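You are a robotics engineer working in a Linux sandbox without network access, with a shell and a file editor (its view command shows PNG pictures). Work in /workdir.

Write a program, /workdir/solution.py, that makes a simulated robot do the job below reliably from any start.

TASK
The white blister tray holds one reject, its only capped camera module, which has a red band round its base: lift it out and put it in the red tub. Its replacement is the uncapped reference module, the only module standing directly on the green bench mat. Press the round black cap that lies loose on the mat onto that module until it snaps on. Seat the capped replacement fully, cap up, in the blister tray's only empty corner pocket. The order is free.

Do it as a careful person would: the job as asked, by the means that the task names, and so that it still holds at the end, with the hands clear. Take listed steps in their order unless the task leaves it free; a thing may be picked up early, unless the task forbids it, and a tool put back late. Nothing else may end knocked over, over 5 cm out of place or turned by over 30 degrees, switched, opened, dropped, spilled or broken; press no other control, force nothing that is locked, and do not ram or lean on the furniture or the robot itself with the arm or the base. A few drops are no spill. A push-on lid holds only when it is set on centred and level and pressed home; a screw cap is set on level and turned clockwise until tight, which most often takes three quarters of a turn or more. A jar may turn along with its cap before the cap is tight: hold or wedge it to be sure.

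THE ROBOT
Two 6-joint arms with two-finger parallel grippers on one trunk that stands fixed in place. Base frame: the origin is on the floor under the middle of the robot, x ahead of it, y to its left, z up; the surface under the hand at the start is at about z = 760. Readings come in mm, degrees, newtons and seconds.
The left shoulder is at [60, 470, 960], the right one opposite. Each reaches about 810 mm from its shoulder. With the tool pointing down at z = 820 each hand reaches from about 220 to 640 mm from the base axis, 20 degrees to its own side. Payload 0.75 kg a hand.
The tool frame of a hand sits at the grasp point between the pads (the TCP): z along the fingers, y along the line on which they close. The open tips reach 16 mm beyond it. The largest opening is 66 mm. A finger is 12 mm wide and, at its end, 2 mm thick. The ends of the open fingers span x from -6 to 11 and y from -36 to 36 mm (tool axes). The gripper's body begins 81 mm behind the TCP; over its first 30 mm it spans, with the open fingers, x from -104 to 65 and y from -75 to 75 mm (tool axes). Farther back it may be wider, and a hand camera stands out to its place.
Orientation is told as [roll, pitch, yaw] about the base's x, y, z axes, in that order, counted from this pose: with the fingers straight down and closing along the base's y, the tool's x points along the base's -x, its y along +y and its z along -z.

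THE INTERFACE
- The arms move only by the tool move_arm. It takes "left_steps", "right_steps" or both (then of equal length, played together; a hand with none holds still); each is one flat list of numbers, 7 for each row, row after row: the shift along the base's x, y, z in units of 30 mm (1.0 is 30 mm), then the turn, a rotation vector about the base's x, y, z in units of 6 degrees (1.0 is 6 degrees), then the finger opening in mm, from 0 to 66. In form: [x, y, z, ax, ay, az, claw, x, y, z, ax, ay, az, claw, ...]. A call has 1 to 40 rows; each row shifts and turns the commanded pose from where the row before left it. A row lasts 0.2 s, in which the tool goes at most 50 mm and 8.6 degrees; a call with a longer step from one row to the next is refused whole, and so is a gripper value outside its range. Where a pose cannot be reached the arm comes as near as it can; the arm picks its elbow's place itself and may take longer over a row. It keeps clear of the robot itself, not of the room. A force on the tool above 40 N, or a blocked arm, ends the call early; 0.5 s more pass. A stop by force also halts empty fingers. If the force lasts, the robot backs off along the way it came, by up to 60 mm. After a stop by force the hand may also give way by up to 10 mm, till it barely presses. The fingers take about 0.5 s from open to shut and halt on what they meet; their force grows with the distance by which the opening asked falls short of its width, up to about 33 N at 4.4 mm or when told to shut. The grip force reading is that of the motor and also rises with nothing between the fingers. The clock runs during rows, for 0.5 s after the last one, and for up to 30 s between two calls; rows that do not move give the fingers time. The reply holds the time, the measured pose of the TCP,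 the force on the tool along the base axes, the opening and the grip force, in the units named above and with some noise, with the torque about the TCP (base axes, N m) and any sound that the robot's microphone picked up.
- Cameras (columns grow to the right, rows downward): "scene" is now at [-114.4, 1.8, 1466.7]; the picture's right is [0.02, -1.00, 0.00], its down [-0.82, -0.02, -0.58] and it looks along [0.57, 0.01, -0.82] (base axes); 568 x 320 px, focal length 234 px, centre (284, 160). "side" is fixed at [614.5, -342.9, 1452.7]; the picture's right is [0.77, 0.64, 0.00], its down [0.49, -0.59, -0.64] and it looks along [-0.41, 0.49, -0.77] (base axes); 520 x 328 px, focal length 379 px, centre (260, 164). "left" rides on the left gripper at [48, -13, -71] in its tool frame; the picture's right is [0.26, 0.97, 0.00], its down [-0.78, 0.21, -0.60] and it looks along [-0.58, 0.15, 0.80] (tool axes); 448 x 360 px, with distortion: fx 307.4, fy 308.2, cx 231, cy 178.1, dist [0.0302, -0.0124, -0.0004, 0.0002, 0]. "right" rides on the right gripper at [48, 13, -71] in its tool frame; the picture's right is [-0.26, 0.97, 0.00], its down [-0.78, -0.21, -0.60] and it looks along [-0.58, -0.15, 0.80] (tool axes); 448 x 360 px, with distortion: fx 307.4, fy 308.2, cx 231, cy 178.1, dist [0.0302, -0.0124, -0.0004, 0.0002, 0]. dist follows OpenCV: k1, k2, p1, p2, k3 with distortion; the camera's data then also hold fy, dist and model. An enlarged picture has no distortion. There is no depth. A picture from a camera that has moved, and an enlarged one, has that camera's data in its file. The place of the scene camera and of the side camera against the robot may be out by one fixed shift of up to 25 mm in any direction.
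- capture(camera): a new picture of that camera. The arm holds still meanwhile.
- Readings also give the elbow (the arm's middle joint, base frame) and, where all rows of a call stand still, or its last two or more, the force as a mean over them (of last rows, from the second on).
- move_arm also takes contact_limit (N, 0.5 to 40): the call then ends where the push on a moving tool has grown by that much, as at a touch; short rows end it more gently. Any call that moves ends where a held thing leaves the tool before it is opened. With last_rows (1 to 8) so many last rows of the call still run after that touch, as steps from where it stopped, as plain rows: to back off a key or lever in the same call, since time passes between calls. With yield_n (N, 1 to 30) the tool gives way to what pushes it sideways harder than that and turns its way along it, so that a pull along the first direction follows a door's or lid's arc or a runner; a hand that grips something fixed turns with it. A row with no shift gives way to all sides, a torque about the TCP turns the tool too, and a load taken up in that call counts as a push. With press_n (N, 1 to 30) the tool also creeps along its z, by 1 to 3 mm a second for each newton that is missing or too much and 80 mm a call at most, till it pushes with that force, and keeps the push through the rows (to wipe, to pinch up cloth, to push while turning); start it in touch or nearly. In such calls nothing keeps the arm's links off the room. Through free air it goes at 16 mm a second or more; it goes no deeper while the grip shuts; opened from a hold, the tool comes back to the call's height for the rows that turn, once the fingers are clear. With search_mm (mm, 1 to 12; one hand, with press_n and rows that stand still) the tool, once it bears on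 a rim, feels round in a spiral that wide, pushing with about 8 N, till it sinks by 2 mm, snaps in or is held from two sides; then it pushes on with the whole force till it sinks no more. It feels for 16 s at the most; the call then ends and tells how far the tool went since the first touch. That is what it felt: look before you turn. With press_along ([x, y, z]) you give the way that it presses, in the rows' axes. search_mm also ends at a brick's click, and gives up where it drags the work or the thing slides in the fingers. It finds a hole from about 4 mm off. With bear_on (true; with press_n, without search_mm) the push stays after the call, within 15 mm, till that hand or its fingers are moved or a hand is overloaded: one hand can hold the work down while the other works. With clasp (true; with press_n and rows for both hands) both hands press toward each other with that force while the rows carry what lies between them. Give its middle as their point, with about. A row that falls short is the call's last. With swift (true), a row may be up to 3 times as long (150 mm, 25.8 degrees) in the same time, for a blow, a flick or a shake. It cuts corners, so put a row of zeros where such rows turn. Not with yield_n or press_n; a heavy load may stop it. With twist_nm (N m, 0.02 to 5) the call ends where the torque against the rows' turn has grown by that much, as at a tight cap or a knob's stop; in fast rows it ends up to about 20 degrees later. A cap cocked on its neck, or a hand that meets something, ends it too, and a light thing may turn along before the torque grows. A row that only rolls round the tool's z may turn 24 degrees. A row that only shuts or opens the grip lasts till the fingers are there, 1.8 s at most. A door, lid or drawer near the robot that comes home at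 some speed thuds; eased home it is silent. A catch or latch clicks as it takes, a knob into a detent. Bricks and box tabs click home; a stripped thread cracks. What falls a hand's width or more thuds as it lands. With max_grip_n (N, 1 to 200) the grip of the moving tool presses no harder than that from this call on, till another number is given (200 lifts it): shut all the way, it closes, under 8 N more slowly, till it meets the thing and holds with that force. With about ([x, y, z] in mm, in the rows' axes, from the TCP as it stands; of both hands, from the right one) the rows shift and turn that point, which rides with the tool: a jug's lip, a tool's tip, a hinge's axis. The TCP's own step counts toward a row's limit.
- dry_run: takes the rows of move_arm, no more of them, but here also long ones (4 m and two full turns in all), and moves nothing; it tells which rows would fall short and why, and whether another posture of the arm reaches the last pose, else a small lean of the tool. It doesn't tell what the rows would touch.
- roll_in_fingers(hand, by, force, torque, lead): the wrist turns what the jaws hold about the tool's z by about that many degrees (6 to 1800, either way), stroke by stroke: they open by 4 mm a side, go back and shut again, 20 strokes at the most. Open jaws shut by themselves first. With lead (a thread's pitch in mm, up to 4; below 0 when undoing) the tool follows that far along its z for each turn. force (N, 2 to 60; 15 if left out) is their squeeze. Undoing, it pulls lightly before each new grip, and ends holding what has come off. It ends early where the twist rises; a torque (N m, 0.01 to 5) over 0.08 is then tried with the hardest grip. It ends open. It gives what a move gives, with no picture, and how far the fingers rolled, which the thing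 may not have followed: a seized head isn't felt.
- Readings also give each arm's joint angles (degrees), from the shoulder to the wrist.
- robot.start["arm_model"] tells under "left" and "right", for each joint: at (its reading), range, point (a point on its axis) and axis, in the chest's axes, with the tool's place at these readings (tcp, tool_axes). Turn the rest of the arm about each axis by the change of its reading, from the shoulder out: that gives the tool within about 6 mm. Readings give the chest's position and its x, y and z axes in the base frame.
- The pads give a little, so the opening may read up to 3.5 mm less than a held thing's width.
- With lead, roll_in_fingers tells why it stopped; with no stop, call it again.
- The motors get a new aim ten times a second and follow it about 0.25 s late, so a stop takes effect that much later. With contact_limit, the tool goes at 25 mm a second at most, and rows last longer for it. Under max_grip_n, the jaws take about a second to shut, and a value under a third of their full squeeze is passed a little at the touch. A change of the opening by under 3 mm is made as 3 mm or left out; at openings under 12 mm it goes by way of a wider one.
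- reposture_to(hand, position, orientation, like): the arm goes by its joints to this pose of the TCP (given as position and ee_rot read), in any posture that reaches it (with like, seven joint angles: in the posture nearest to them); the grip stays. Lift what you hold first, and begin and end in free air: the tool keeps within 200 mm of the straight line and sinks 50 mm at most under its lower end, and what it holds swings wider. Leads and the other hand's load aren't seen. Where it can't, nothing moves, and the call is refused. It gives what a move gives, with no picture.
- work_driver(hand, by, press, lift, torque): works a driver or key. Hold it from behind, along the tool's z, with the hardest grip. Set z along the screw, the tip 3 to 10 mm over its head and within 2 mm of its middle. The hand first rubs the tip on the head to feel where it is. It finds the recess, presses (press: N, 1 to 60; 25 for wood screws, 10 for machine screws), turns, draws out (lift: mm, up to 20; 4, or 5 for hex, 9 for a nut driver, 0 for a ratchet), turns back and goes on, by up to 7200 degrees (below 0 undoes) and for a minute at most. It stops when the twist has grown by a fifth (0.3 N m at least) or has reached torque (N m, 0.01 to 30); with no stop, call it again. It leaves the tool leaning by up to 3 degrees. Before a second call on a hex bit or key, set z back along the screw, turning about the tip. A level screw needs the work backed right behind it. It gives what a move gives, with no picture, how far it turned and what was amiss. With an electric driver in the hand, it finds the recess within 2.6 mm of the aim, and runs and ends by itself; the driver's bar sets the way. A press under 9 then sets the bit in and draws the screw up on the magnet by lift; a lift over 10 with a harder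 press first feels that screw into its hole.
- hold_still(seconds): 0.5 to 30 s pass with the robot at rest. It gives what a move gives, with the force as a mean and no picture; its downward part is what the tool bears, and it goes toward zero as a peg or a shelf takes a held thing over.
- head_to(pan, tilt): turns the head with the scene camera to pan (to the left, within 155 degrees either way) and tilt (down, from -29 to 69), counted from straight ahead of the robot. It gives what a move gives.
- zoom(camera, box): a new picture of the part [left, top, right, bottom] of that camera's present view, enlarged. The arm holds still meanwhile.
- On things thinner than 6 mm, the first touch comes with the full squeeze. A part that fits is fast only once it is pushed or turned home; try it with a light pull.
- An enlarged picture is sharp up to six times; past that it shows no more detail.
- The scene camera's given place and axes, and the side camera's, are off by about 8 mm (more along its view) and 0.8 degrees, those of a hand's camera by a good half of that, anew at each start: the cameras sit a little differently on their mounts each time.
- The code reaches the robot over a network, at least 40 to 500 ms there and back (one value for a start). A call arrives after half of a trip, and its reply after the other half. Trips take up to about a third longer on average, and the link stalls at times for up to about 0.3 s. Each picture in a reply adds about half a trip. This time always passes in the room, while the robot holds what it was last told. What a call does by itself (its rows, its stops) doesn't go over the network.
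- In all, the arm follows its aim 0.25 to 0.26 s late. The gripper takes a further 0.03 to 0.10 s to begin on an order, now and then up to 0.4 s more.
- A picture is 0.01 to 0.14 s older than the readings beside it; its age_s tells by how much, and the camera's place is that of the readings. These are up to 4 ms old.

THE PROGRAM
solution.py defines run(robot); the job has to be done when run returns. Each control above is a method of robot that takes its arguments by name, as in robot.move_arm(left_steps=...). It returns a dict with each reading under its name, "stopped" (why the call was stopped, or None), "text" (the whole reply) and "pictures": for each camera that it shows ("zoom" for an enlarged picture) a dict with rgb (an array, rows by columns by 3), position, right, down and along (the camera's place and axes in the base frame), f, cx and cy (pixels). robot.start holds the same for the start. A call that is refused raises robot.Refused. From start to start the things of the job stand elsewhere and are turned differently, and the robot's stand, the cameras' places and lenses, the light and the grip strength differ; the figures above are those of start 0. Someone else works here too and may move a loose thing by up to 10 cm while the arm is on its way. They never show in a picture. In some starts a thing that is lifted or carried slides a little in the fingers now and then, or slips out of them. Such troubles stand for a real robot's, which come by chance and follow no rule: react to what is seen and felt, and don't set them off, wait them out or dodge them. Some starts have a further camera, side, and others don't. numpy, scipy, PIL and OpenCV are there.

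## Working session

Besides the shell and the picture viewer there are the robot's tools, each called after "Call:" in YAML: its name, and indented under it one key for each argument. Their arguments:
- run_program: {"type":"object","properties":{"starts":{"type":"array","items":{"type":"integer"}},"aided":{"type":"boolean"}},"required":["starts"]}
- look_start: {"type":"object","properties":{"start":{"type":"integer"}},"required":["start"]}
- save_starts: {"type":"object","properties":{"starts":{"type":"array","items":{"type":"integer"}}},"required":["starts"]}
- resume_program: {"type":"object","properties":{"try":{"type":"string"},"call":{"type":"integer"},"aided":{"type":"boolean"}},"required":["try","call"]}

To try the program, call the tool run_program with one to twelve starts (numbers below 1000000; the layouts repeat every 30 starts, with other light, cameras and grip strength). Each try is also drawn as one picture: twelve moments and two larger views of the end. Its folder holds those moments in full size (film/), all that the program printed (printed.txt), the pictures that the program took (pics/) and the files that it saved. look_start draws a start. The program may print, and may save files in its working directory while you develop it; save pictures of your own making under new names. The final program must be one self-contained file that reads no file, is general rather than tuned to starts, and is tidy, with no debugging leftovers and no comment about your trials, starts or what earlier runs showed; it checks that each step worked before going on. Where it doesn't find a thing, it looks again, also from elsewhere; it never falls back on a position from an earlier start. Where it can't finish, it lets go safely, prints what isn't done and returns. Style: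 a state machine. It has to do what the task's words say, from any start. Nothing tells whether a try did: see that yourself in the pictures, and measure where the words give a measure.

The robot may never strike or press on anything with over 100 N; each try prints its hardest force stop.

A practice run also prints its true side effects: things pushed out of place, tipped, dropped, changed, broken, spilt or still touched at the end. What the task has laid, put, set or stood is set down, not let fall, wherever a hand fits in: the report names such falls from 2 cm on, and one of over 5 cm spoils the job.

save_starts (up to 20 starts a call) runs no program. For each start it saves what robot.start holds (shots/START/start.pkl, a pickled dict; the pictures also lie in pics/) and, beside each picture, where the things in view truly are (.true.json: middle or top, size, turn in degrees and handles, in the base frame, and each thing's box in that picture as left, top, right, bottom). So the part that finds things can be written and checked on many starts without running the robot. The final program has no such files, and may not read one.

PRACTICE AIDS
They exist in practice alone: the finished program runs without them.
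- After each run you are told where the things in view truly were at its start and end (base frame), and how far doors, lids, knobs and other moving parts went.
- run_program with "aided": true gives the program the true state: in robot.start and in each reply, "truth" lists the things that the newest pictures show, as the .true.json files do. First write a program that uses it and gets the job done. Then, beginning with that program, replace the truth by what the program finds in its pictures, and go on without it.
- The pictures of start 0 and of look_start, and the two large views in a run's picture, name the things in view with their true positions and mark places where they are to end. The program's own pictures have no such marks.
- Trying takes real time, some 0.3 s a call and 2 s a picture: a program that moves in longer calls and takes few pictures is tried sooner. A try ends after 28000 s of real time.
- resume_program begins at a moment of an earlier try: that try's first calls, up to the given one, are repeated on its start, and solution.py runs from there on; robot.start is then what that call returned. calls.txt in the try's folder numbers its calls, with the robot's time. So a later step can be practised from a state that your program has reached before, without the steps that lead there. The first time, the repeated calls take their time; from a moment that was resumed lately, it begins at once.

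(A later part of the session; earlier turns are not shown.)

```bash
cd /workdir && ls && wc -l src/*.py && cat src/90_job.py
```

```text
pics
runs
shots
solution.py
src
src_bak_026
src_bak_030
src_bak_033
src_bak_035
src_bak_036
src_bak_037
start0
tmp
tools
   197 src/10_core.py
   181 src/20_arm.py
   160 src/30_fit.py
   240 src/40_models.py
   220 src/50_find.py
   151 src/60_survey.py
   407 src/70_hand.py
   165 src/80_plan.py
   329 src/90_job.py
  2050 total


# ---------------------------------------------------------------------------
# The job
# ---------------------------------------------------------------------------

class State(enum.Enum):
    SURVEY = enum.auto()
    PICK_UP = enum.auto()
    PRESS_CAP = enum.auto()
    SEAT = enum.auto()
    DISCARD = enum.auto()
    SET_ASIDE = enum.auto()
    RECOVER = enum.auto()
    LET_GO = enum.auto()
    FINISH = enum.auto()
    DONE = enum.auto()


AFTER_SETBACK = {State.SURVEY: State.SURVEY, State.RECOVER: State.LET_GO, State.LET_GO: State.SURVEY}
MOST_SURVEYS = 28
UNREADABLE = (ValueError, IndexError, cv2.error)    # from a picture that shows nothing of what is fitted to it


class Job:
    """Caps the replacement, seats it and discards the reject. Every carry starts from a new survey,
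    which also shows whether the one before has worked."""

    def __init__(self, robot):
        self.robot = robot
        self.troubles = (Setback, robot.Refused, *UNREADABLE)
        self.hands = [Hand(robot, side) for side in ("left", "right")]
        self.survey = self.first_survey = None
        self.surveys = self.blind_surveys = 0
        self.goal_pocket = self.reject_pocket = self.module = None
        self.shape = self.thing = self.route = self.delivery = None
        self.lost_at, self.searched = None, []
        self.snapped = self.seated = self.discarded = False

    @property
    def hand(self):
        return self.route.hand

    def run(self):
        steps = {State.SURVEY: self.look_over, State.PICK_UP: self.pick_up, State.PRESS_CAP: self.press_cap,
                 State.SEAT: self.seat, State.DISCARD: self.discard, State.SET_ASIDE: self.set_aside,
                 State.RECOVER: self.recover, State.LET_GO: self.let_go, State.FINISH: self.finish}
        state = State.SURVEY
        while state is not State.DONE:
            print(f"== {state.name} t={max(h.reply['time'] for h in self.hands):.0f}"); self.robot.tag = state.name  #dbg
            try:
                state = steps[state]()
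            except self.troubles as trouble:
                if isinstance(trouble, UNREADABLE): print(traceback.format_exc())  #dbg
                print(f"{state.name}: {trouble}")
                self.note_setback(state, trouble)
                state = AFTER_SETBACK.get(state, State.RECOVER)

    def note_setback(self, state, trouble):
        """Makes the next attempt look from elsewhere, or come from another side."""
        if state is State.SURVEY:
            self.blind_surveys += 1
        elif state not in AFTER_SETBACK and not isinstance(trouble, Mishap):
            self.hand.failed.append(self.route.start if state is State.PICK_UP else self.route.end)

    # Looking over the bench and choosing the next carry

    def look_over(self):
        self.surveys += 1
        if self.surveys > MOST_SURVEYS:
            return State.FINISH
        for hand in self.hands:
            if hand.cap_sound == "pop" and not self.seated:
                self.snapped, self.lost_at = False, at_height(hand.tool.origin - hand.shift, BENCH_Z)
            hand.cap_sound = None
            hand.park()
        aim = HEAD_AIMS[self.blind_surveys % len(HEAD_AIMS)]
        survey = Survey(self.robot, aim, [CAPPED] if self.snapped else [CAP, MODULE], self.first_survey)
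        if self.survey:
            survey.recall(self.survey)
        self.survey = survey
        if self.first_survey is None:
            self.read_tray()
        if not self.snapped:
            return self.plan_capping()
        self.discarded = (survey.pockets.is_empty(self.reject_pocket) and (self.seated or self.discarded)
                          and any(survey.in_tub(thing.foot) for thing in survey.things))
        if self.discarded or not self.seated:
            self.seated = survey.shows_seated(self.goal_pocket)
        if not self.seated:
            return self.plan_seating()
        return State.FINISH if self.discarded else self.plan_discarding()

    def read_tray(self):
        """Notes the empty corner pocket and the reject's pocket."""
        pockets = self.survey.pockets
        corners = [corner for corner in itertools.product((0, ROWS - 1), (0, COLUMNS - 1)) if pockets.is_empty(corner)]
        filled = [pocket for pocket in np.ndindex(ROWS, COLUMNS) if not pockets.is_empty(pocket)]
        filled.sort(key=pockets.cap_grey, reverse=True)
        print("  greys", [round(float(pockets.cap_grey(p)), 2) for p in filled[:3]])  #dbg
        capped = next((pocket for pocket in filled[:3] if self.survey.shows_seated(pocket)), None)
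        if len(corners) != 1 or capped is None:
            raise OutOfSight("the tray does not show one empty corner and a capped module")
        self.first_survey, self.goal_pocket, self.reject_pocket = self.survey, corners[0], capped

    def whereabouts(self, shape, things):
        """The likeliest place of a part that a hand has not yet searched in vain."""
        known = [thing for thing in things if thing.shape is shape]
        unclear = [thing for thing in things if thing.shape is None]
        guesses = [self.survey.tub.origin] if self.survey.tub and not self.discarded else []
        if self.lost_at is not None:
            unclear.sort(key=lambda thing: flat_distance(thing.foot, self.lost_at))
            guesses.insert(0, self.lost_at)
        for thing in known + unclear + [Thing(place, seen=False) for place in guesses]:
            if all(flat_distance(thing.foot, place) > 15 for place in self.searched):
                return thing
        self.searched = []
        raise OutOfSight(f"the {shape.name} is not in sight")

    def plan_capping(self):
        things = self.survey.things
        module = next((thing for thing in things if thing.shape is MODULE), None)
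        if module is None and self.lost_at is not None and self.module:
            module = self.module    # the cap may lie on it or in front of it
        elif module is None:
            return self.clear_away(self.whereabouts(MODULE, things))
        elif self.lost_at is None and self.is_cramped(module.foot):
            return self.clear_away(module)
        self.module = module
        return self.carry(CAP, self.whereabouts(CAP, things), module.foot, State.PRESS_CAP)

    def is_cramped(self, place):
        failures = sum(len(hand.failed_at(place)) for hand in self.hands)
        return failures > 1 or upright_route(self.hands, place, place, self.survey).cost > CRAMPED_COST

    def plan_seating(self):
        survey = self.survey
        things = [thing for thing in survey.things if not (self.discarded and survey.in_tub(thing.foot))]
        return self.carry(CAPPED, self.whereabouts(CAPPED, things), survey.pocket_floor(self.goal_pocket), State.SEAT)

    def plan_discarding(self):
        survey = self.survey
        if survey.tub is None:
            raise OutOfSight("the tub is not in sight")
        replacement = survey.pocket_floor(self.goal_pocket)
        things = [thing for thing in survey.things if flat_distance(thing.foot, replacement) > 22]
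        if not survey.pockets.is_empty(self.reject_pocket):
            things.insert(0, Thing(survey.pocket_floor(self.reject_pocket), CAPPED))
        return self.carry(CAPPED, self.whereabouts(CAPPED, things), survey.tub.origin, State.DISCARD)

    def clear_away(self, module):
        """Plans to stand the uncapped module on open ground, where it can be capped."""
        self.shape, self.thing = MODULE, module
        self.follow(route_aside(self.hands, module.foot, UP, self.survey), State.SET_ASIDE)
        return State.PICK_UP

    def carry(self, shape, thing, end, delivery):
        self.shape, self.thing = shape, thing
        route, direct = plan_route(self.hands, thing.foot, end, self.survey)
        self.follow(route, delivery if direct else State.SET_ASIDE)
        return State.PICK_UP

    def follow(self, route, delivery):
        if route.cost == np.inf:
            self.searched.append(self.thing.foot)
            raise Setback(f"no hand can carry the {self.shape.name} from {np.round(self.thing.foot)}")
        self.route, self.delivery = route, delivery
        print("route", route.hand.side, round(route.cost, 1), delivery.name, [(round(route.hand.reach(s.place)), round(s.yaw - route.hand.bearing(s.place)), s.tilt) for s in (route.start, route.end)], round(route.lean))  #dbg

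    # Carrying

    def pick_up(self):
        self.searched.append(self.thing.foot)
        pose, place = self.locate(self.thing)
        if not stands(pose) or flat_distance(place, self.thing.foot) > 25:
            pose, place = self.approach_anew(pose, at_height(place, BENCH_Z))
        self.searched = []
        if self.survey.tub_has_moved():
            raise Mishap("the tub has been moved")
        sunk = np.clip(self.survey.tray.origin[2] - place[2], 0, POCKET_DEPTH) if self.survey.at_tray(place) else 0.0
        crossing = self.delivery is not State.DISCARD and self.survey.tub_between(place, self.route.end.place)
        self.hand.take(self.shape, pose, self.route.start, sunk, CROSSING_HEIGHT if crossing else CARRY_HEIGHT)
        self.lost_at = None
        if self.delivery in (State.PRESS_CAP, State.SEAT) and self.hand.bears_module() != self.snapped:
            self.snapped, self.lost_at = not self.snapped, at_height(place, BENCH_Z)
            raise Setback("the cap is fast on the module" if self.snapped else "the cap has come off the module")
        return self.delivery

    def locate(self, thing):
        """The part's pose as the hand sees it, and the place of its underside in the survey."""
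        self.hand.opening = FULL_OPENING
        pose = self.hand.seek_part(self.shape, thing, self.route.start.axes, self.survey)
        place = self.shape.underside(pose) - self.hand.shift
        if flat_distance(place, self.survey.pocket_floor(self.goal_pocket if self.seated else self.reject_pocket)) < 8:
            raise OutOfSight(f"what the hand sees is not the {self.shape.name} that it seeks")
        return pose, place

    def approach_anew(self, pose, place):
        """Plans afresh for a part that has fallen over or stands elsewhere, and locates it again from there."""
        hand, end, survey = self.hand, self.route.end.place, self.survey
        if self.delivery is State.DISCARD:
            route = free_route(hand, place, pose.up, [end], survey, 0.0)
        else:
            route = upright_route([hand], place, end, survey) if stands(pose) else Route()
        if route.cost < 2 * EASY_COST:
            self.follow(route, self.delivery)
        else:
            self.follow(route_aside(self.hands, place, pose.up, survey), State.SET_ASIDE)
        if self.hand is not hand:
            hand.park()
        second_pose, second_place = self.locate(Thing(place))
        if angle_between(pose.up, second_pose.up) > 30 or flat_distance(place, second_place) > 40:
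            raise Setback(f"two looks at the {self.shape.name} do not agree")
        return second_pose, second_place

    def press_cap(self):
        hand = self.hand
        axes, up = hand.turned_to(self.route.end)
        module, level = hand.seek_part(MODULE, self.module, axes, self.survey, up), swing(UP, up)
        frame = yawed(hand.bearing(module.origin))  #dbg

        def measure():
            nonlocal module
            apart = np.linalg.norm(hand.held.origin - module.origin)
            view = hand.look((hand.held.origin + module.origin) / 2 + UP * 5, 22 + 0.28 * apart)
            cap = hand.see_load(view)
            seen = track(hand.past_hand(view), module_edges, Pose(module.origin, level), 0.5)
            if seen is None:
                raise OutOfSight("the module is no longer where it was")
            module = seen
            print("  press", frame.T @ level @ module.to_local(cap.origin), frame.T @ (cap.up - module.up), track.share, self.robot.rel())  #dbg
            return cap, module.carry(Pose(UP * MODULE_HEIGHT))

        def go_home(cap, top):
            deeper = cap.origin - top.up * (top.to_local(cap.origin)[2] + 5.5)
            hand.travel([hand.aimed(cap, Pose(deeper, top.axes), True)], 5)
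            return is_within(*measure(), 3.0)

        hand.set_opening(0, max_grip_n=HARDEST_GRIP)
        if not hand.insert(measure, go_home, CAP_LEAN):
            raise Setback("the cap does not go over the module")
        hand.push(-module.up)
        self.snapped = hand.cap_sound == "snap"
        if not self.snapped:
            print("PRESS_CAP: the cap was not heard to snap on")
            self.lost_at = self.module.foot
        hand.let_go()
        return State.SURVEY

    def seat(self):
        hand, surveyed, place = self.hand, self.survey.tray, self.route.end.place
        axes, _ = hand.turned_to(self.route.end)
        tray = hand.seek(place, axes, lambda view, _: hand.spot_tray(view, surveyed, place), "tray", 38)
        frame = yawed(hand.bearing(place))  #dbg

        def measure():
            nonlocal tray
            module = hand.see_load()
            seen = track_tray(hand.past_hand(hand.look()), tray)
            if seen is None:
                raise OutOfSight("the tray is no longer where it was")
            tray = seen
            print("  seat", frame.T @ tray.axes @ tray.carry(Pose(pocket_centre(*self.goal_pocket))).to_local(module.origin), frame.T @ (module.up - tray.up), track.share, self.robot.rel("fourth end pocket", "reference module"))  #dbg
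            return module, tray.carry(Pose(pocket_centre(*self.goal_pocket)))

        def go_home(_, pocket):
            hand.lower_until_borne(pocket.up, POCKET_DEPTH + 2)
            return is_within(*measure(), POCKET_DEPTH - 2.5)

        if not hand.insert(measure, go_home, 0.0):
            raise Setback("the replacement does not go into the pocket")
        hand.let_go()
        return State.SURVEY

    def discard(self):
        axes, _ = self.hand.turned_to(self.route.end)
        self.hand.set_down(self.hand.seek_tub(self.survey.tub, axes).origin, axes, upright=False)
        return State.SURVEY

    def set_aside(self):
        axes, _ = self.hand.turned_to(self.route.end)
        self.hand.set_down(self.route.end.place + self.hand.shift, axes, upright=True)
        return State.SURVEY

    # After a setback, and at the end

    def recover(self):
        """Stands what is still held on a free spot of the mat, or else where it was taken from."""
        hand = self.hand
        if hand.load:
            hand.set_opening(0)
        if hand.load and hand.width > 15:
            if self.survey.tub_has_moved():
                _, self.survey.ground = self.survey.see_ground()
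            here, stance = hand.tool.origin - hand.shift, hand.load.stance
            ends = [Stance(spot, hand.bearing(spot) + stance.yaw - hand.bearing(stance.place), stance.tilt)
                    for spot in sorted(self.survey.free_spots(), key=lambda spot: flat_distance(spot, here))[:30]]
            ends = [end for end in ends if strain(hand, end) < CRAMPED_COST] or [stance]
            self.route.end = min(ends, key=lambda end: strain(hand, end) + flat_distance(end.place, here) / 50)
            hand.rise(CARRY_HEIGHT + hand.load.ground - hand.load.shape.underside(hand.held)[2])
            return self.set_aside()
        return State.LET_GO

    def let_go(self):
        """Lowers what may still be held, opens the fingers and lifts them clear."""
        hand = self.hand
        if hand.load:
            self.lost_at = at_height(hand.tool.origin - hand.shift, BENCH_Z)
        if hand.load and hand.width > 15:
            with contextlib.suppress(*self.troubles):
                hand.lower_until_borne(UP, CARRY_HEIGHT + 20)
        if hand.load or hand.tool.origin[2] < BENCH_Z + 100:
            hand.let_go()
        return State.SURVEY

    def finish(self):
        for hand in self.hands:
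            with contextlib.suppress(*self.troubles):
                hand.park()
        steps = {"the cap is not snapped onto the replacement": self.snapped,
                 "the replacement is not seated in the corner pocket": self.seated,
                 "the reject is not in the tub": self.discarded}
        left = [step for step, done in steps.items() if not done]
        print("Not done: " + "; ".join(left) if left else "The job is done.")
        return State.DONE


def run(robot):
    Job(robot).run()
```

```bash
cd /workdir && cat src/60_survey.py
```

```text
# ---------------------------------------------------------------------------
# The survey with the head camera
# ---------------------------------------------------------------------------

WORK_MIDDLE = np.array([430.0, 30.0, BENCH_Z])
FARTHEST = 650.0
HEAD_AIMS = [(0, 50), (14, 46), (-14, 54)]


@dataclass
class Thing:
    foot: np.ndarray
    shape: Shape = None     # if it is seen to stand upright
    seen: bool = True       # or else it is only a place to look at


def within(box, size, points, margin=0.0):
    return (np.abs(box.to_local(points)[..., :2]) < size / 2 + margin).all(-1)


class Survey:
    """What the head camera shows of the tray, the tub and loose parts of the given shapes,
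    with the mat at BENCH_Z."""

    def __init__(self, robot, aim, shapes, first):
        self.robot, self.lift = robot, 0.0
        robot.head_to(pan=aim[0], tilt=aim[1])
        self.whole = View(robot.capture(camera="scene")["pictures"]["scene"])
        self.tray, self.pockets = self.see_tray(first.tray.yaw if first else 0.0)
        area, self.ground = self.see_ground()
        self.tub = find_tub(area, Pose(WORK_MIDDLE), 330, 0.1)
        if not self.ground.mat.any():
            raise OutOfSight("the mat is not in sight")
        self.mat_edge = np.percentile(self.ground.points[self.ground.mat][:, 0], 1)
        self.clutter = self.see_clutter()
        spots = [spot for spot in self.ground.small_things()
                 if self.mat_edge < spot[0] < FARTHEST and not self.in_tub(spot) and self.ground.is_solid(spot)]
        self.things = self.identify(spots[:6], shapes)
        self.things += [Thing(at_height(spot, BENCH_Z)) for spot in self.ground.small_things(True) if self.in_tub(spot)]
        for spot in self.pockets.darkened(first.pockets)[:3] if first else ():
            self.things.append(Thing(at_height(spot, BENCH_Z)))
        print("survey", self.tray.origin, self.tub and self.tub.origin, *[f'{t.shape and t.shape.name}{t.foot[:2].round().astype(int)}' for t in self.things])  #dbg

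    def look(self, point, radius):
        """An enlarged picture round a point."""
        box = self.whole.box_round(point - UP * self.lift, radius)
        view = View(self.robot.zoom(camera="scene", box=box)["pictures"]["zoom"])
        return view.placed(view.pose.moved(UP * self.lift))

    def see_tray(self, usual_yaw):
        """The tray's top and its picture. Its size also tells how high the camera truly is."""
        top, whole = WORK_MIDDLE + UP * TRAY_HEIGHT, self.whole
        for _ in range(3):
            rough, _ = rough_tray(whole, top, 340, range(-90, 90, 6))
            view = self.look(rough.origin, 175)
            for yaw in (rough.yaw, rough.yaw + 90):
                yaw = usual_yaw + (yaw - usual_yaw + 90) % 180 - 90
                tray, share = find_tray(view, Pose(rough.origin, yawed(yaw)), 70, 0.3)
                if share > 0.7:
                    self.lift = top[2] - tray.origin[2]
                    return Pose(at_height(tray.origin, top[2]), yawed(tray.yaw)), TrayPicture(view, tray)
            whole = whole.without([rough.to_world(box_corners(TRAY_SIZE * 0.8, 0))])
        raise OutOfSight("the blister tray is not in sight")

    def see_ground(self):
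        """A picture of the work area without the tray, and the same laid flat."""
        area = self.look(WORK_MIDDLE, 240).without([self.tray.to_world(box_corners(TRAY_SIZE + 3, -TRAY_HEIGHT))])
        return area, Ground(area, WORK_MIDDLE + UP * 8, 400)

    def see_clutter(self):
        """Where other things stand on the bench."""
        points = self.ground.points
        other = (self.ground.share(self.ground.mat, 20) < 0.15) & (points[..., 0] > self.mat_edge + 60)
        return other & ~self.at_tray(points, 20) & ~self.in_tub(points, 30)

    def identify(self, spots, shapes):
        """The things at the spots. Each shape in turn goes to the one that it fits best."""
        things, views = [Thing(at_height(spot, BENCH_Z)) for spot in spots], [self.look(spot, 30) for spot in spots]
        for shape in shapes:
            fits = [(k, *fit_part(view, shape.standing, Pose(spot - shape.middle), 9, 0, 0.3))
                    for k, (spot, view) in enumerate(zip(spots, views)) if things[k].shape is None]
            k, pose, share = max(fits, key=lambda fit: fit[2], default=(0, None, 0.0))
            print("  identify", shape.name, [(spots[f[0]][:2], round(f[2], 2)) for f in fits])  #dbg
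            if share > (0.45 if shape is MODULE else 0.62):
                things[k] = Thing(slid_to_height(views[k], pose.origin, BENCH_Z), shape)
        return things

    def recall(self, earlier):
        """Keeps those things of an earlier survey that the tub now hides."""
        for thing in earlier.things:
            rim_level = self.whole.on_plane(self.whole.project(thing.foot), BENCH_Z + TUB_HEIGHT)
            if (self.tub_between(thing.foot, rim_level) and not self.in_tub(thing.foot, 5)
                    and all(flat_distance(thing.foot, other.foot) > 20 for other in self.things)):
                self.things.append(Thing(thing.foot))
                print("  recalled", thing.foot)  #dbg

    def tub_has_moved(self):
        """Whether a new picture shows the mat where the tub stood."""
        if self.tub is None:
            return False
        ground = Ground(self.look(self.tub.origin, 110), self.tub.origin, 75)
        print("  tub moved?", round(ground.mat[self.in_tub(ground.points, -6)].mean(), 3), round(ground.red[self.in_tub(ground.points, -6)].mean(), 2))  #dbg
        return ground.mat[self.in_tub(ground.points, -6)].mean() > 0.08

    def shows_seated(self, pocket):
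        """Whether a capped module stands on the floor of a pocket."""
        if self.pockets.is_empty(pocket):
            return False
        floor = self.pocket_floor(pocket)
        view = self.look(floor + UP * 18, 30)
        pose, share = fit_part(view, CAPPED.standing, Pose(floor), 6, 0, 0.3)
        top = slid_to_height(view, pose.to_world(UP * CAPPED.height), floor[2] + CAPPED.height)
        print("  seated?", pocket, round(share, 2), top - floor)  #dbg
        return share > 0.55 and flat_distance(top, floor) < 3.5

    def pocket_floor(self, pocket):
        return self.tray.to_world(pocket_centre(*pocket) - UP * POCKET_DEPTH)

    def at_tray(self, points, margin=0.0):
        return within(self.tray, TRAY_SIZE, points, margin)

    def in_tub(self, points, margin=0.0):
        return within(self.tub, TUB_SIZE, points, margin) if self.tub else np.zeros(points.shape[:-1], bool)

    def tub_between(self, start, end):
        return self.in_tub(np.linspace(start, end, 40), MODULE_RADIUS + 5).any()

    def over_clutter(self, points):
        cells = ((points - self.ground.points[0, 0])[:, :2] / self.ground.step).astype(int)
        return self.clutter[tuple(np.clip(cells, 0, len(self.clutter) - 1).T)]

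    def obstacles(self, *places):
        """Boxes (pose of the foot, size, height) round all but the things at the places, the first of
        which is where the hand is to work."""
        boxes = [(Pose(thing.foot), np.full(2, 24.0), 23.0) for thing in self.things
                 if all(flat_distance(thing.foot, place) > 18 for place in places) and not self.at_tray(thing.foot)]
        if not self.at_tray(places[0]):
            foot = self.tray.moved(-UP * TRAY_HEIGHT)
            boxes += [(foot, TRAY_SIZE, TRAY_HEIGHT), (foot, TRAY_SIZE - 22, CAPPED.height)]
        for axis, side in itertools.product((0, 1), (-1, 1)) if self.tub else ():
            out = np.eye(3)[axis]
            wall = self.tub.carry(Pose(out * side * TUB_SIZE[axis] / 2))
            boxes.append((wall, np.where(out[:2], 2.0, TUB_SIZE), TUB_HEIGHT))
        return boxes

    def free_spots(self):
        """Places with bare mat all round, well away from the bench's edge."""
        clear = (self.ground.share(self.ground.mat, 55) > 0.985) & (self.ground.points[..., 0] > self.mat_edge + 80)
        return self.ground.points[::14, ::14][clear[::14, ::14]] - UP * 8
```

```bash
cd /workdir && cat src/70_hand.py
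```

```text
# ---------------------------------------------------------------------------
# What a hand can do
# ---------------------------------------------------------------------------

CARRY_HEIGHT = 46.0         # of a load's underside above the mat
CROSSING_HEIGHT = 60.0      # the same where it is to pass over the tub
APPROACH_OPENING = 38.0
HALF_TIP = 5.08             # half the width of a fingertip
LIGHT_GRIP, HOLDING_GRIP, HARDEST_GRIP = 5.0, 12.0, 200.0
ENTRY_DEPTH = 3.4           # of the first, gentle step into a mouth
ENTRY_ATTEMPTS = 9
MOST_ROLLING = 62.0         # degrees of lean from which a part can still be rolled upright
PUSH_FORCES = (3, 6, 9, 12, 15)
CAP_LEAN = 8.0              # degrees, as the cap goes over the module's barrel


@dataclass
class Stance:
    """How the tool stands at a place on the bench."""
    place: np.ndarray
    yaw: float
    tilt: float

    @property
    def axes(self):
        return tool_pose(self.yaw, self.tilt)


@dataclass
class Load:
    """What a hand holds, and how things stood as it took hold."""
    shape: Shape
    pose: Pose          # from the hand's camera
    stance: Stance
    axes: np.ndarray    # of the tool
    level: np.ndarray   # the part's axis, which is the mat's normal if it stood upright
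    ground: float       # the height of its lowest point


def is_within(part, mouth, depth, lean=9.0):
    """Whether a part has gone into a mouth by that depth, and leans no more than so many degrees."""
    x, y, z = mouth.to_local(part.origin)
    return z < -depth and math.hypot(x, y) < 3.5 and angle_between(part.up, mouth.up) < lean


def grip_height(shape, pose):
    """Where along its axis a part is gripped: near the end that is uppermost."""
    if pose.up[2] < -0.35:
        return 2.8 if shape is CAP else 5.2
    return 4.7 if shape is CAP else shape.height - 6.3


class Hand(Arm):
    """An arm that steers by its camera. Its poses are as read from the motors, so they are
    a little off, but the fingers and the things that they go to are off alike."""

    def __init__(self, robot, side):
        super().__init__(robot, side)
        self.sign = 1 if side == "left" else -1
        self.shift = np.zeros(3)    # from where the survey has a thing to where this hand sees it
        self.load = None
        self.failed = []            # stances in which a step has gone wrong
        self.finger_share = 0.0     # of the fingers' outline, in the picture that showed it best
        self.see_fingers(self.lens)

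    # Places and ways

    @property
    def camera(self):
        return self.camera_at(self.tool).pose

    @property
    def held(self):
        return self.camera.carry(self.load.pose)

    def reach(self, point):
        return flat_distance(point, self.kin.shoulder)

    def bearing(self, point):
        return math.degrees(math.atan2(*(point - self.kin.shoulder)[1::-1]))

    def slant(self, point):
        """The way in for each mm of descent, along which none of the big joints turns back."""
        return yawed(self.bearing(point)) @ np.array([0.45, 0.2, -1.0])

    def failed_at(self, place):
        return [stance for stance in self.failed if flat_distance(stance.place, place) < 25]

    def park(self):
        """Goes out of the head camera's sight, and unwinds the wrist if it has flipped over."""
        yaw = -25 * self.sign
        rest = Pose((250, 380 * self.sign, 980), tool_pose(yaw, 0))
        if abs(self.q[3]) > 100:
            self.rise(BENCH_Z + 150 - self.tool.origin[2])
            self.read(self.robot.reposture_to(hand=self.side, position=rest.origin.tolist(), orientation=[0, 0, yaw],
                                              like=self.robot.start[self.side + "_joint angles"]))
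            self.command = self.q.copy()
        if np.linalg.norm(rest.origin - self.tool.origin) > 35:
            self.go(rest, within=30, pace=35)

    def rise(self, height):
        """Goes straight up, or up the slant if the arm is at full stretch. It may overshoot, but never sinks back."""
        def set_off(point):
            self.travel([Pose(point, self.tool.axes)], 12)

        top = self.tool.origin[2] + height
        for move in (set_off, self.advance, self.advance, self.advance):
            lack = top - self.tool.origin[2]
            if lack < 7:
                return
            try:
                move(self.tool.origin + UP * lack)
            except OutOfReach:
                move(self.tool.origin - self.slant(self.tool.origin) * lack)
            print("    rise", round(lack), round(self.tool.origin[2] - top), round(self.q[2]))  #dbg
        if self.tool.origin[2] < top - 15:
            raise Setback(f"the {self.side} arm does not rise")

    def descend(self, point):
        """Goes on down to a point in free air."""
        self.advance(point)
        if self.tool.origin[2] > point[2] + 8:
            raise Setback(f"something is in the {self.side} hand's way")

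    def face(self, point, axes, distance):
        """Goes to where the camera has the point in view, clear of the fingers."""
        camera = self.camera_at(Pose((0, 0, 0), axes)).pose
        sight = unit(camera.carry(self.fingers).to_world(TIP + (18, 0, 0)) - camera.origin)
        self.go(Pose(point - camera.origin - sight * distance, axes), within=12)

    def turned_to(self, stance):
        """The tool's axes for a stance, and the axis that the load then has."""
        spin = stance.axes @ self.load.stance.axes.T
        return spin @ self.load.axes, spin @ self.load.level

    def over(self, point, axes, height):
        """The tool's pose that has the load's underside at a height above the ground at a point."""
        load = Pose((0, 0, 0), axes).carry(self.tool.relative(self.held))
        return Pose(at_height(point, self.load.ground + height) - self.load.shape.underside(load), axes)

    def hover(self, point, axes, short):
        """Carries the load, low over the bench, to so many mm short of a point."""
        self.go(self.over(point - yawed(self.bearing(point)) @ (short, 10, 0), axes, CARRY_HEIGHT), within=8, pace=16)

    def aimed(self, handle, target, turning):
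        """The tool's pose that brings a handle, which rides with it, onto a target."""
        spin = swing(handle.up, target.up) if turning else np.eye(3)
        return Pose(target.origin + spin @ (self.tool.origin - handle.origin), spin @ self.tool.axes)

    def close_in(self, handle, target, measure, heights):
        """Brings a handle down the slant toward a target, through the heights. `measure` looks
        afresh and gives both their poses; the last ones are returned."""
        way = self.slant(target.origin)
        self.go(self.aimed(handle, target, True).moved(-way * 40))
        self.go(self.aimed(*measure(), True).moved(-way * 29), within=8, pace=8)
        for height in heights:
            self.descend(self.aimed(*measure(), False).origin - way * height)
        return measure()

    # Seeing

    def past_hand(self, view):
        """The picture less what the fingers and their load cover."""
        fingers = view.pose.carry(self.fingers)
        solids = [fingers.to_world(corners) for corners in finger_solids(self.width)]
        if self.load:
            solids.append(view.pose.carry(self.load.pose).to_world(self.load.shape.hull * (1.08, 1.08, 1)))
        return view.without(solids)

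    def see_fingers(self, view):
        """Notes where the fingers truly are, if this picture shows them better than any before."""
        fingers, share = fit_fingers(view, view.pose.carry(self.mount), self.width)
        print(self.side, "fingers", round(share, 2), self.mount.relative(view.pose.relative(fingers)).origin)  #dbg
        if share > self.finger_share:
            self.fingers, self.finger_share = view.pose.relative(fingers), share

    def wide_view(self):
        view = self.look()
        if not self.load and self.finger_share < 0.95:
            self.see_fingers(view)
        return self.past_hand(view)

    def seek(self, place, axes, finder, name, short=26):
        """Looks at a place of the survey, then round it, until the finder has a pose."""
        expected = place + self.shift
        outward = yawed(self.bearing(place))[:, 0]
        for distance, beyond in ((230, 0), (290, -70), (290, 70)):
            try:
                if self.load:
                    self.hover(expected, axes, short - beyond / 3)
                else:
                    self.face(expected + UP * 8 + outward * beyond, axes, distance)
            except OutOfReach:
                continue
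            view = self.wide_view()
            found = finder(view, expected) if self.finger_share > 0.7 else None
            if found is not None:
                return found
        raise OutOfSight(f"the {self.side} hand does not see the {name}")

    def spot_tray(self, view, tray, place):
        """The tray as this hand sees it, or None; the shift is noted for a place on it."""
        pose, share = find_tray(view, tray.moved(self.shift), 60, 3.0)
        print("  tray", pose.origin, pose.up, recounted.scores, round(share, 2))  #dbg
        if share < 0.58:
            return None
        self.note_shift(place, pose.to_world(tray.to_local(place)))
        return pose

    def seek_part(self, shape, thing, axes, survey, up=UP):
        """The pose of a part at or near a thing of the survey. An empty hand finds it however it lies."""
        at_tray, in_tub = survey.at_tray(thing.foot, 20), thing.seen and survey.in_tub(thing.foot)

        def finder(view, expected):
            if at_tray:
                tray = self.spot_tray(view, survey.tray, thing.foot)
                if tray is None:
                    return None
                spots, level = [tray.to_world(survey.tray.to_local(thing.foot)) + UP * 12], tray.axes
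            else:
                ground, level = Ground(view, expected + UP * 8, 60 if in_tub else 150), swing(UP, up)
                spots = [spot for spot in ground.small_things(in_tub) if not survey.at_tray(spot - self.shift, -5)]
                spots.sort(key=lambda spot: flat_distance(spot, expected) - 80 * ground.is_solid(spot))
            for spot in spots[:3]:
                near = self.past_hand(self.look(spot, 33))
                pose = find_standing(near, shape, spot, level)
                if pose is None and not self.load:
                    pose = find_fallen(near, shape, spot, at_tray)
                if pose is not None:
                    return pose
            return None

        pose = self.seek(thing.foot, axes, finder, shape.name)
        if thing.shape and stands(pose) and not at_tray:
            self.note_shift(thing.foot, shape.underside(pose))
        return pose

    def seek_tub(self, tub, axes):
        """The tub's foot. Where it is not as the survey had it, a second look has to agree."""
        def finder(view, expected):
            return find_tub(view, Pose(at_height(expected, self.load.ground), tub.axes), 130, 6.0)

        for _ in range(4):
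            seen = self.seek(tub.origin, axes, finder, "tub", 48)
            if flat_distance(seen.origin, tub.origin + self.shift) < 18:
                return seen
            tub = Pose(seen.origin - self.shift, yawed(seen.yaw))
        raise OutOfSight("the looks at the tub do not agree")

    def note_shift(self, surveyed, seen):
        if flat_distance(surveyed + self.shift, seen) < 50:
            self.shift = seen - surveyed

    def see_load(self, view=None):
        """Fits an upright load again, since it may slide in the fingers."""
        view = view or self.look(self.held.to_world(self.load.shape.middle), 26)
        pose = track(view, self.load.shape.standing, view.pose.carry(self.load.pose), 3.0, (-7, 0, 7))
        if pose is None:
            raise OutOfSight(f"the {self.load.shape.name} is not seen in the {self.side} hand")
        self.load.pose = view.pose.relative(pose)
        return pose

    def bears_module(self):
        """Whether the reference module hangs under the cap that is held; the load is noted accordingly."""
        view = self.look(self.held.to_world(UP * (self.load.shape.height - 14)), 28)
        top = self.see_load(view).carry(Pose(UP * self.load.shape.height))
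        module = top.carry(Pose(-UP * CAPPED.height))
        share = fit_edges(view, seen_by(view, band_edges), module, (1.0, 0.7, 0.5), 0.3, 1.0, 6.0)[1]
        print("  band", round(share, 2), "grip", self.fingers.relative(view.pose.relative(top.carry(Pose(-UP * CAP.height)))).origin, round(angle_between(top.up, self.load.level)), self.width)  #dbg
        self.load.shape = REPLACEMENT if share > 0.35 else CAP
        self.load.pose = view.pose.relative(top.carry(Pose(-UP * self.load.shape.height)))
        return self.load.shape is REPLACEMENT

    # Taking and leaving

    def take(self, shape, pose, stance, sunk, lift):
        """Takes hold of a part, which may be sunk in a pocket by so many mm, and lifts it."""
        upright, grip = stands(pose), Pose(UP * grip_height(shape, pose))
        room = (pose.to_world(grip.origin) - shape.underside(pose))[2] - sunk - 0.5
        room, tilt = min(room, 4.7 if abs(pose.up[2]) > 0.9 else 7.0), math.radians(abs(stance.tilt))
        overlap = max(1.0, (room - HALF_TIP * math.sin(tilt)) / math.cos(tilt))
        x, _, z = stance.axes.T @ (UP if upright else pose.up)
        pinch = Pose(TIP - UP * overlap, turn((0, math.atan2(x, z), 0)))

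        def poses():
            return self.camera.carry(self.fingers).carry(pinch), pose.carry(grip)

        def measure():
            nonlocal pose
            view = self.look(pose.to_world(shape.middle), 30)
            if upright:
                pose = track(view, shape.standing, pose, 2.0)
            else:
                pose = track(self.past_hand(view), shape.edges_for(pose), pose, 4.0, least=0.38)
            if pose is None:
                raise OutOfSight(f"the {shape.name} is no longer where it was")
            print("  take", self.camera.carry(self.fingers).to_local(pose.carry(grip).origin) - pinch.origin, pose.up, track.share)  #dbg
            return poses()

        self.opening = APPROACH_OPENING
        handle, target = self.close_in(*poses(), measure, (20, 10))
        for _ in range(2):
            self.advance(self.aimed(handle, target, False).origin)
            handle, target = measure()
            miss = np.abs(self.tool.axes.T @ (target.origin - handle.origin))
            if (miss < (2.5, 4, 1.5)).all() or miss.max() > 7:
                break
        if not (miss < (4, 5, 3.5)).all():
            raise Setback(f"the fingers do not get round the {shape.name}")
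        load = Load(shape, self.camera.relative(pose), stance, self.tool.axes, pose.up, shape.underside(pose)[2])
        self.set_opening(0, max_grip_n=HOLDING_GRIP)
        self.set_opening(0)
        self.load = load
        self.check_hold()
        self.rise(lift)
        self.check_hold()

    def check_hold(self):
        if not 17 < self.width < 29:
            raise Setback(f"the {self.side} fingers are {self.width:.0f} mm apart, which is no part's width")

    def lower_until_borne(self, up, most):
        """Goes down in short steps until the tool no longer follows. Tells whether it came to rest."""
        last_step, least_push = np.inf, np.inf
        for _ in range(int(most / 3.5) + 2):
            before = self.tool.origin[2]
            self.sink(-up * 3.5)
            step, push = before - self.tool.origin[2], self.force[2]
            print("  lower", round(step, 1), self.force)  #dbg
            if step + last_step < 3.2 or (step < 2.8 and push > least_push + 3.2):
                return True
            last_step, least_push = step, min(least_push, push)
        return False

    def roll_upright(self):
        """Rolls a load that rests on its edge over on to its foot. It pivots between the fingers."""
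        part, axle = self.held, self.camera.carry(self.fingers).to_world(TIP - UP * 3)
        way, hull = -unit(part.up * (1, 1, 0)), part.to_world(self.load.shape.hull) - axle
        angles = np.radians(np.arange(0, angle_between(part.up, UP) - 15, 12))
        heights = np.array([-(hull @ turn(np.cross(UP, way) * angle).T)[:, 2].min() for angle in angles])
        shifts = np.outer(np.cumsum(heights) * math.radians(12) * 1.4, way) + np.outer(heights - heights[0] - 3, UP)
        print("  roll", round(angle_between(part.up, UP)), way, heights)  #dbg
        self.set_opening(0, max_grip_n=LIGHT_GRIP)
        self.travel([self.tool.moved(shift) for shift in shifts], 4)

    def set_down(self, point, axes, upright):
        """Sets the load on the mat or on the tub's floor, whose height is known roughly."""
        goal, way = self.over(point, axes, 0), self.slant(point)
        self.go(goal.moved(-way * CARRY_HEIGHT), within=8, pace=16)
        self.travel([goal.moved(-way * 24)], 8)
        self.descend(goal.origin - way * 9)
        if not self.lower_until_borne(UP, 40):
            raise Setback("nothing bears the load where it was to be set down")
        if upright and 35 < angle_between(self.held.up, UP) < MOST_ROLLING + 10:
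            self.roll_upright()
        self.let_go()

    def let_go(self):
        self.load = None
        self.set_opening(APPROACH_OPENING)
        self.rise(CARRY_HEIGHT + 12)

    # Fitting together

    def enter(self, measure, aim, lean):
        """Leads the load a little way into a mouth, so gently that a miss does no harm. Its leading edge
        is raised by `lean` degrees. Returns by how much the tool missed its last step, or None if it
        was not lined up for that step."""
        def leaning():
            load, mouth = measure()
            back = turn(unit(np.cross(UP, self.slant(mouth.origin))) * math.radians(lean))
            return Pose(load.origin, back @ load.axes), mouth

        load, mouth = self.close_in(*leaning(), leaning, (20, 11, 5))
        gap = mouth.origin + aim - load.origin
        height = -gap @ mouth.up
        outward, sideways, _ = yawed(self.bearing(mouth.origin)).T @ (gap + height * mouth.up) / max(height, 1.0)
        if not (0.05 < outward < 0.95 and -0.1 < sideways < 0.65):
            return None
        goal = self.tool.origin + gap * (1 + ENTRY_DEPTH / max(height, 1.0))
        self.advance(goal)
        return self.tool.origin - goal

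    def insert(self, measure, go_home, lean):
        """Tries again and again to enter a mouth and to go home in it, and tells whether that worked.
        `measure` gives the poses of the load and of the mouth."""
        for attempt in range(ENTRY_ATTEMPTS):
            miss = self.enter(measure, yawed(137.5 * attempt)[:, 0] * 0.2 * math.sqrt(attempt), lean)
            if miss is not None and miss[2] < 1.8:
                with contextlib.suppress(OutOfSight):
                    load, mouth = measure()
                    if is_within(load, mouth, 0.8, 9 + lean) and go_home(load, mouth):
                        return True
            self.rise(26)
        return False

    def push(self, way):
        """Presses along a way, harder and harder until the cap snaps on, then eases off."""
        start, rest = self.q.copy(), self.command.copy()
        for force in PUSH_FORCES:
            self.play(list(np.linspace(self.command, self.lean(rest + self.q - start, way * force), 4)[[1, 2, 3, 3]]))
            print("  push", force, self.tool.origin, self.force, self.cap_sound)  #dbg
            if self.cap_sound == "snap":
                break
        self.play(list(np.linspace(self.command, self.q, 6)[1:]))
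```

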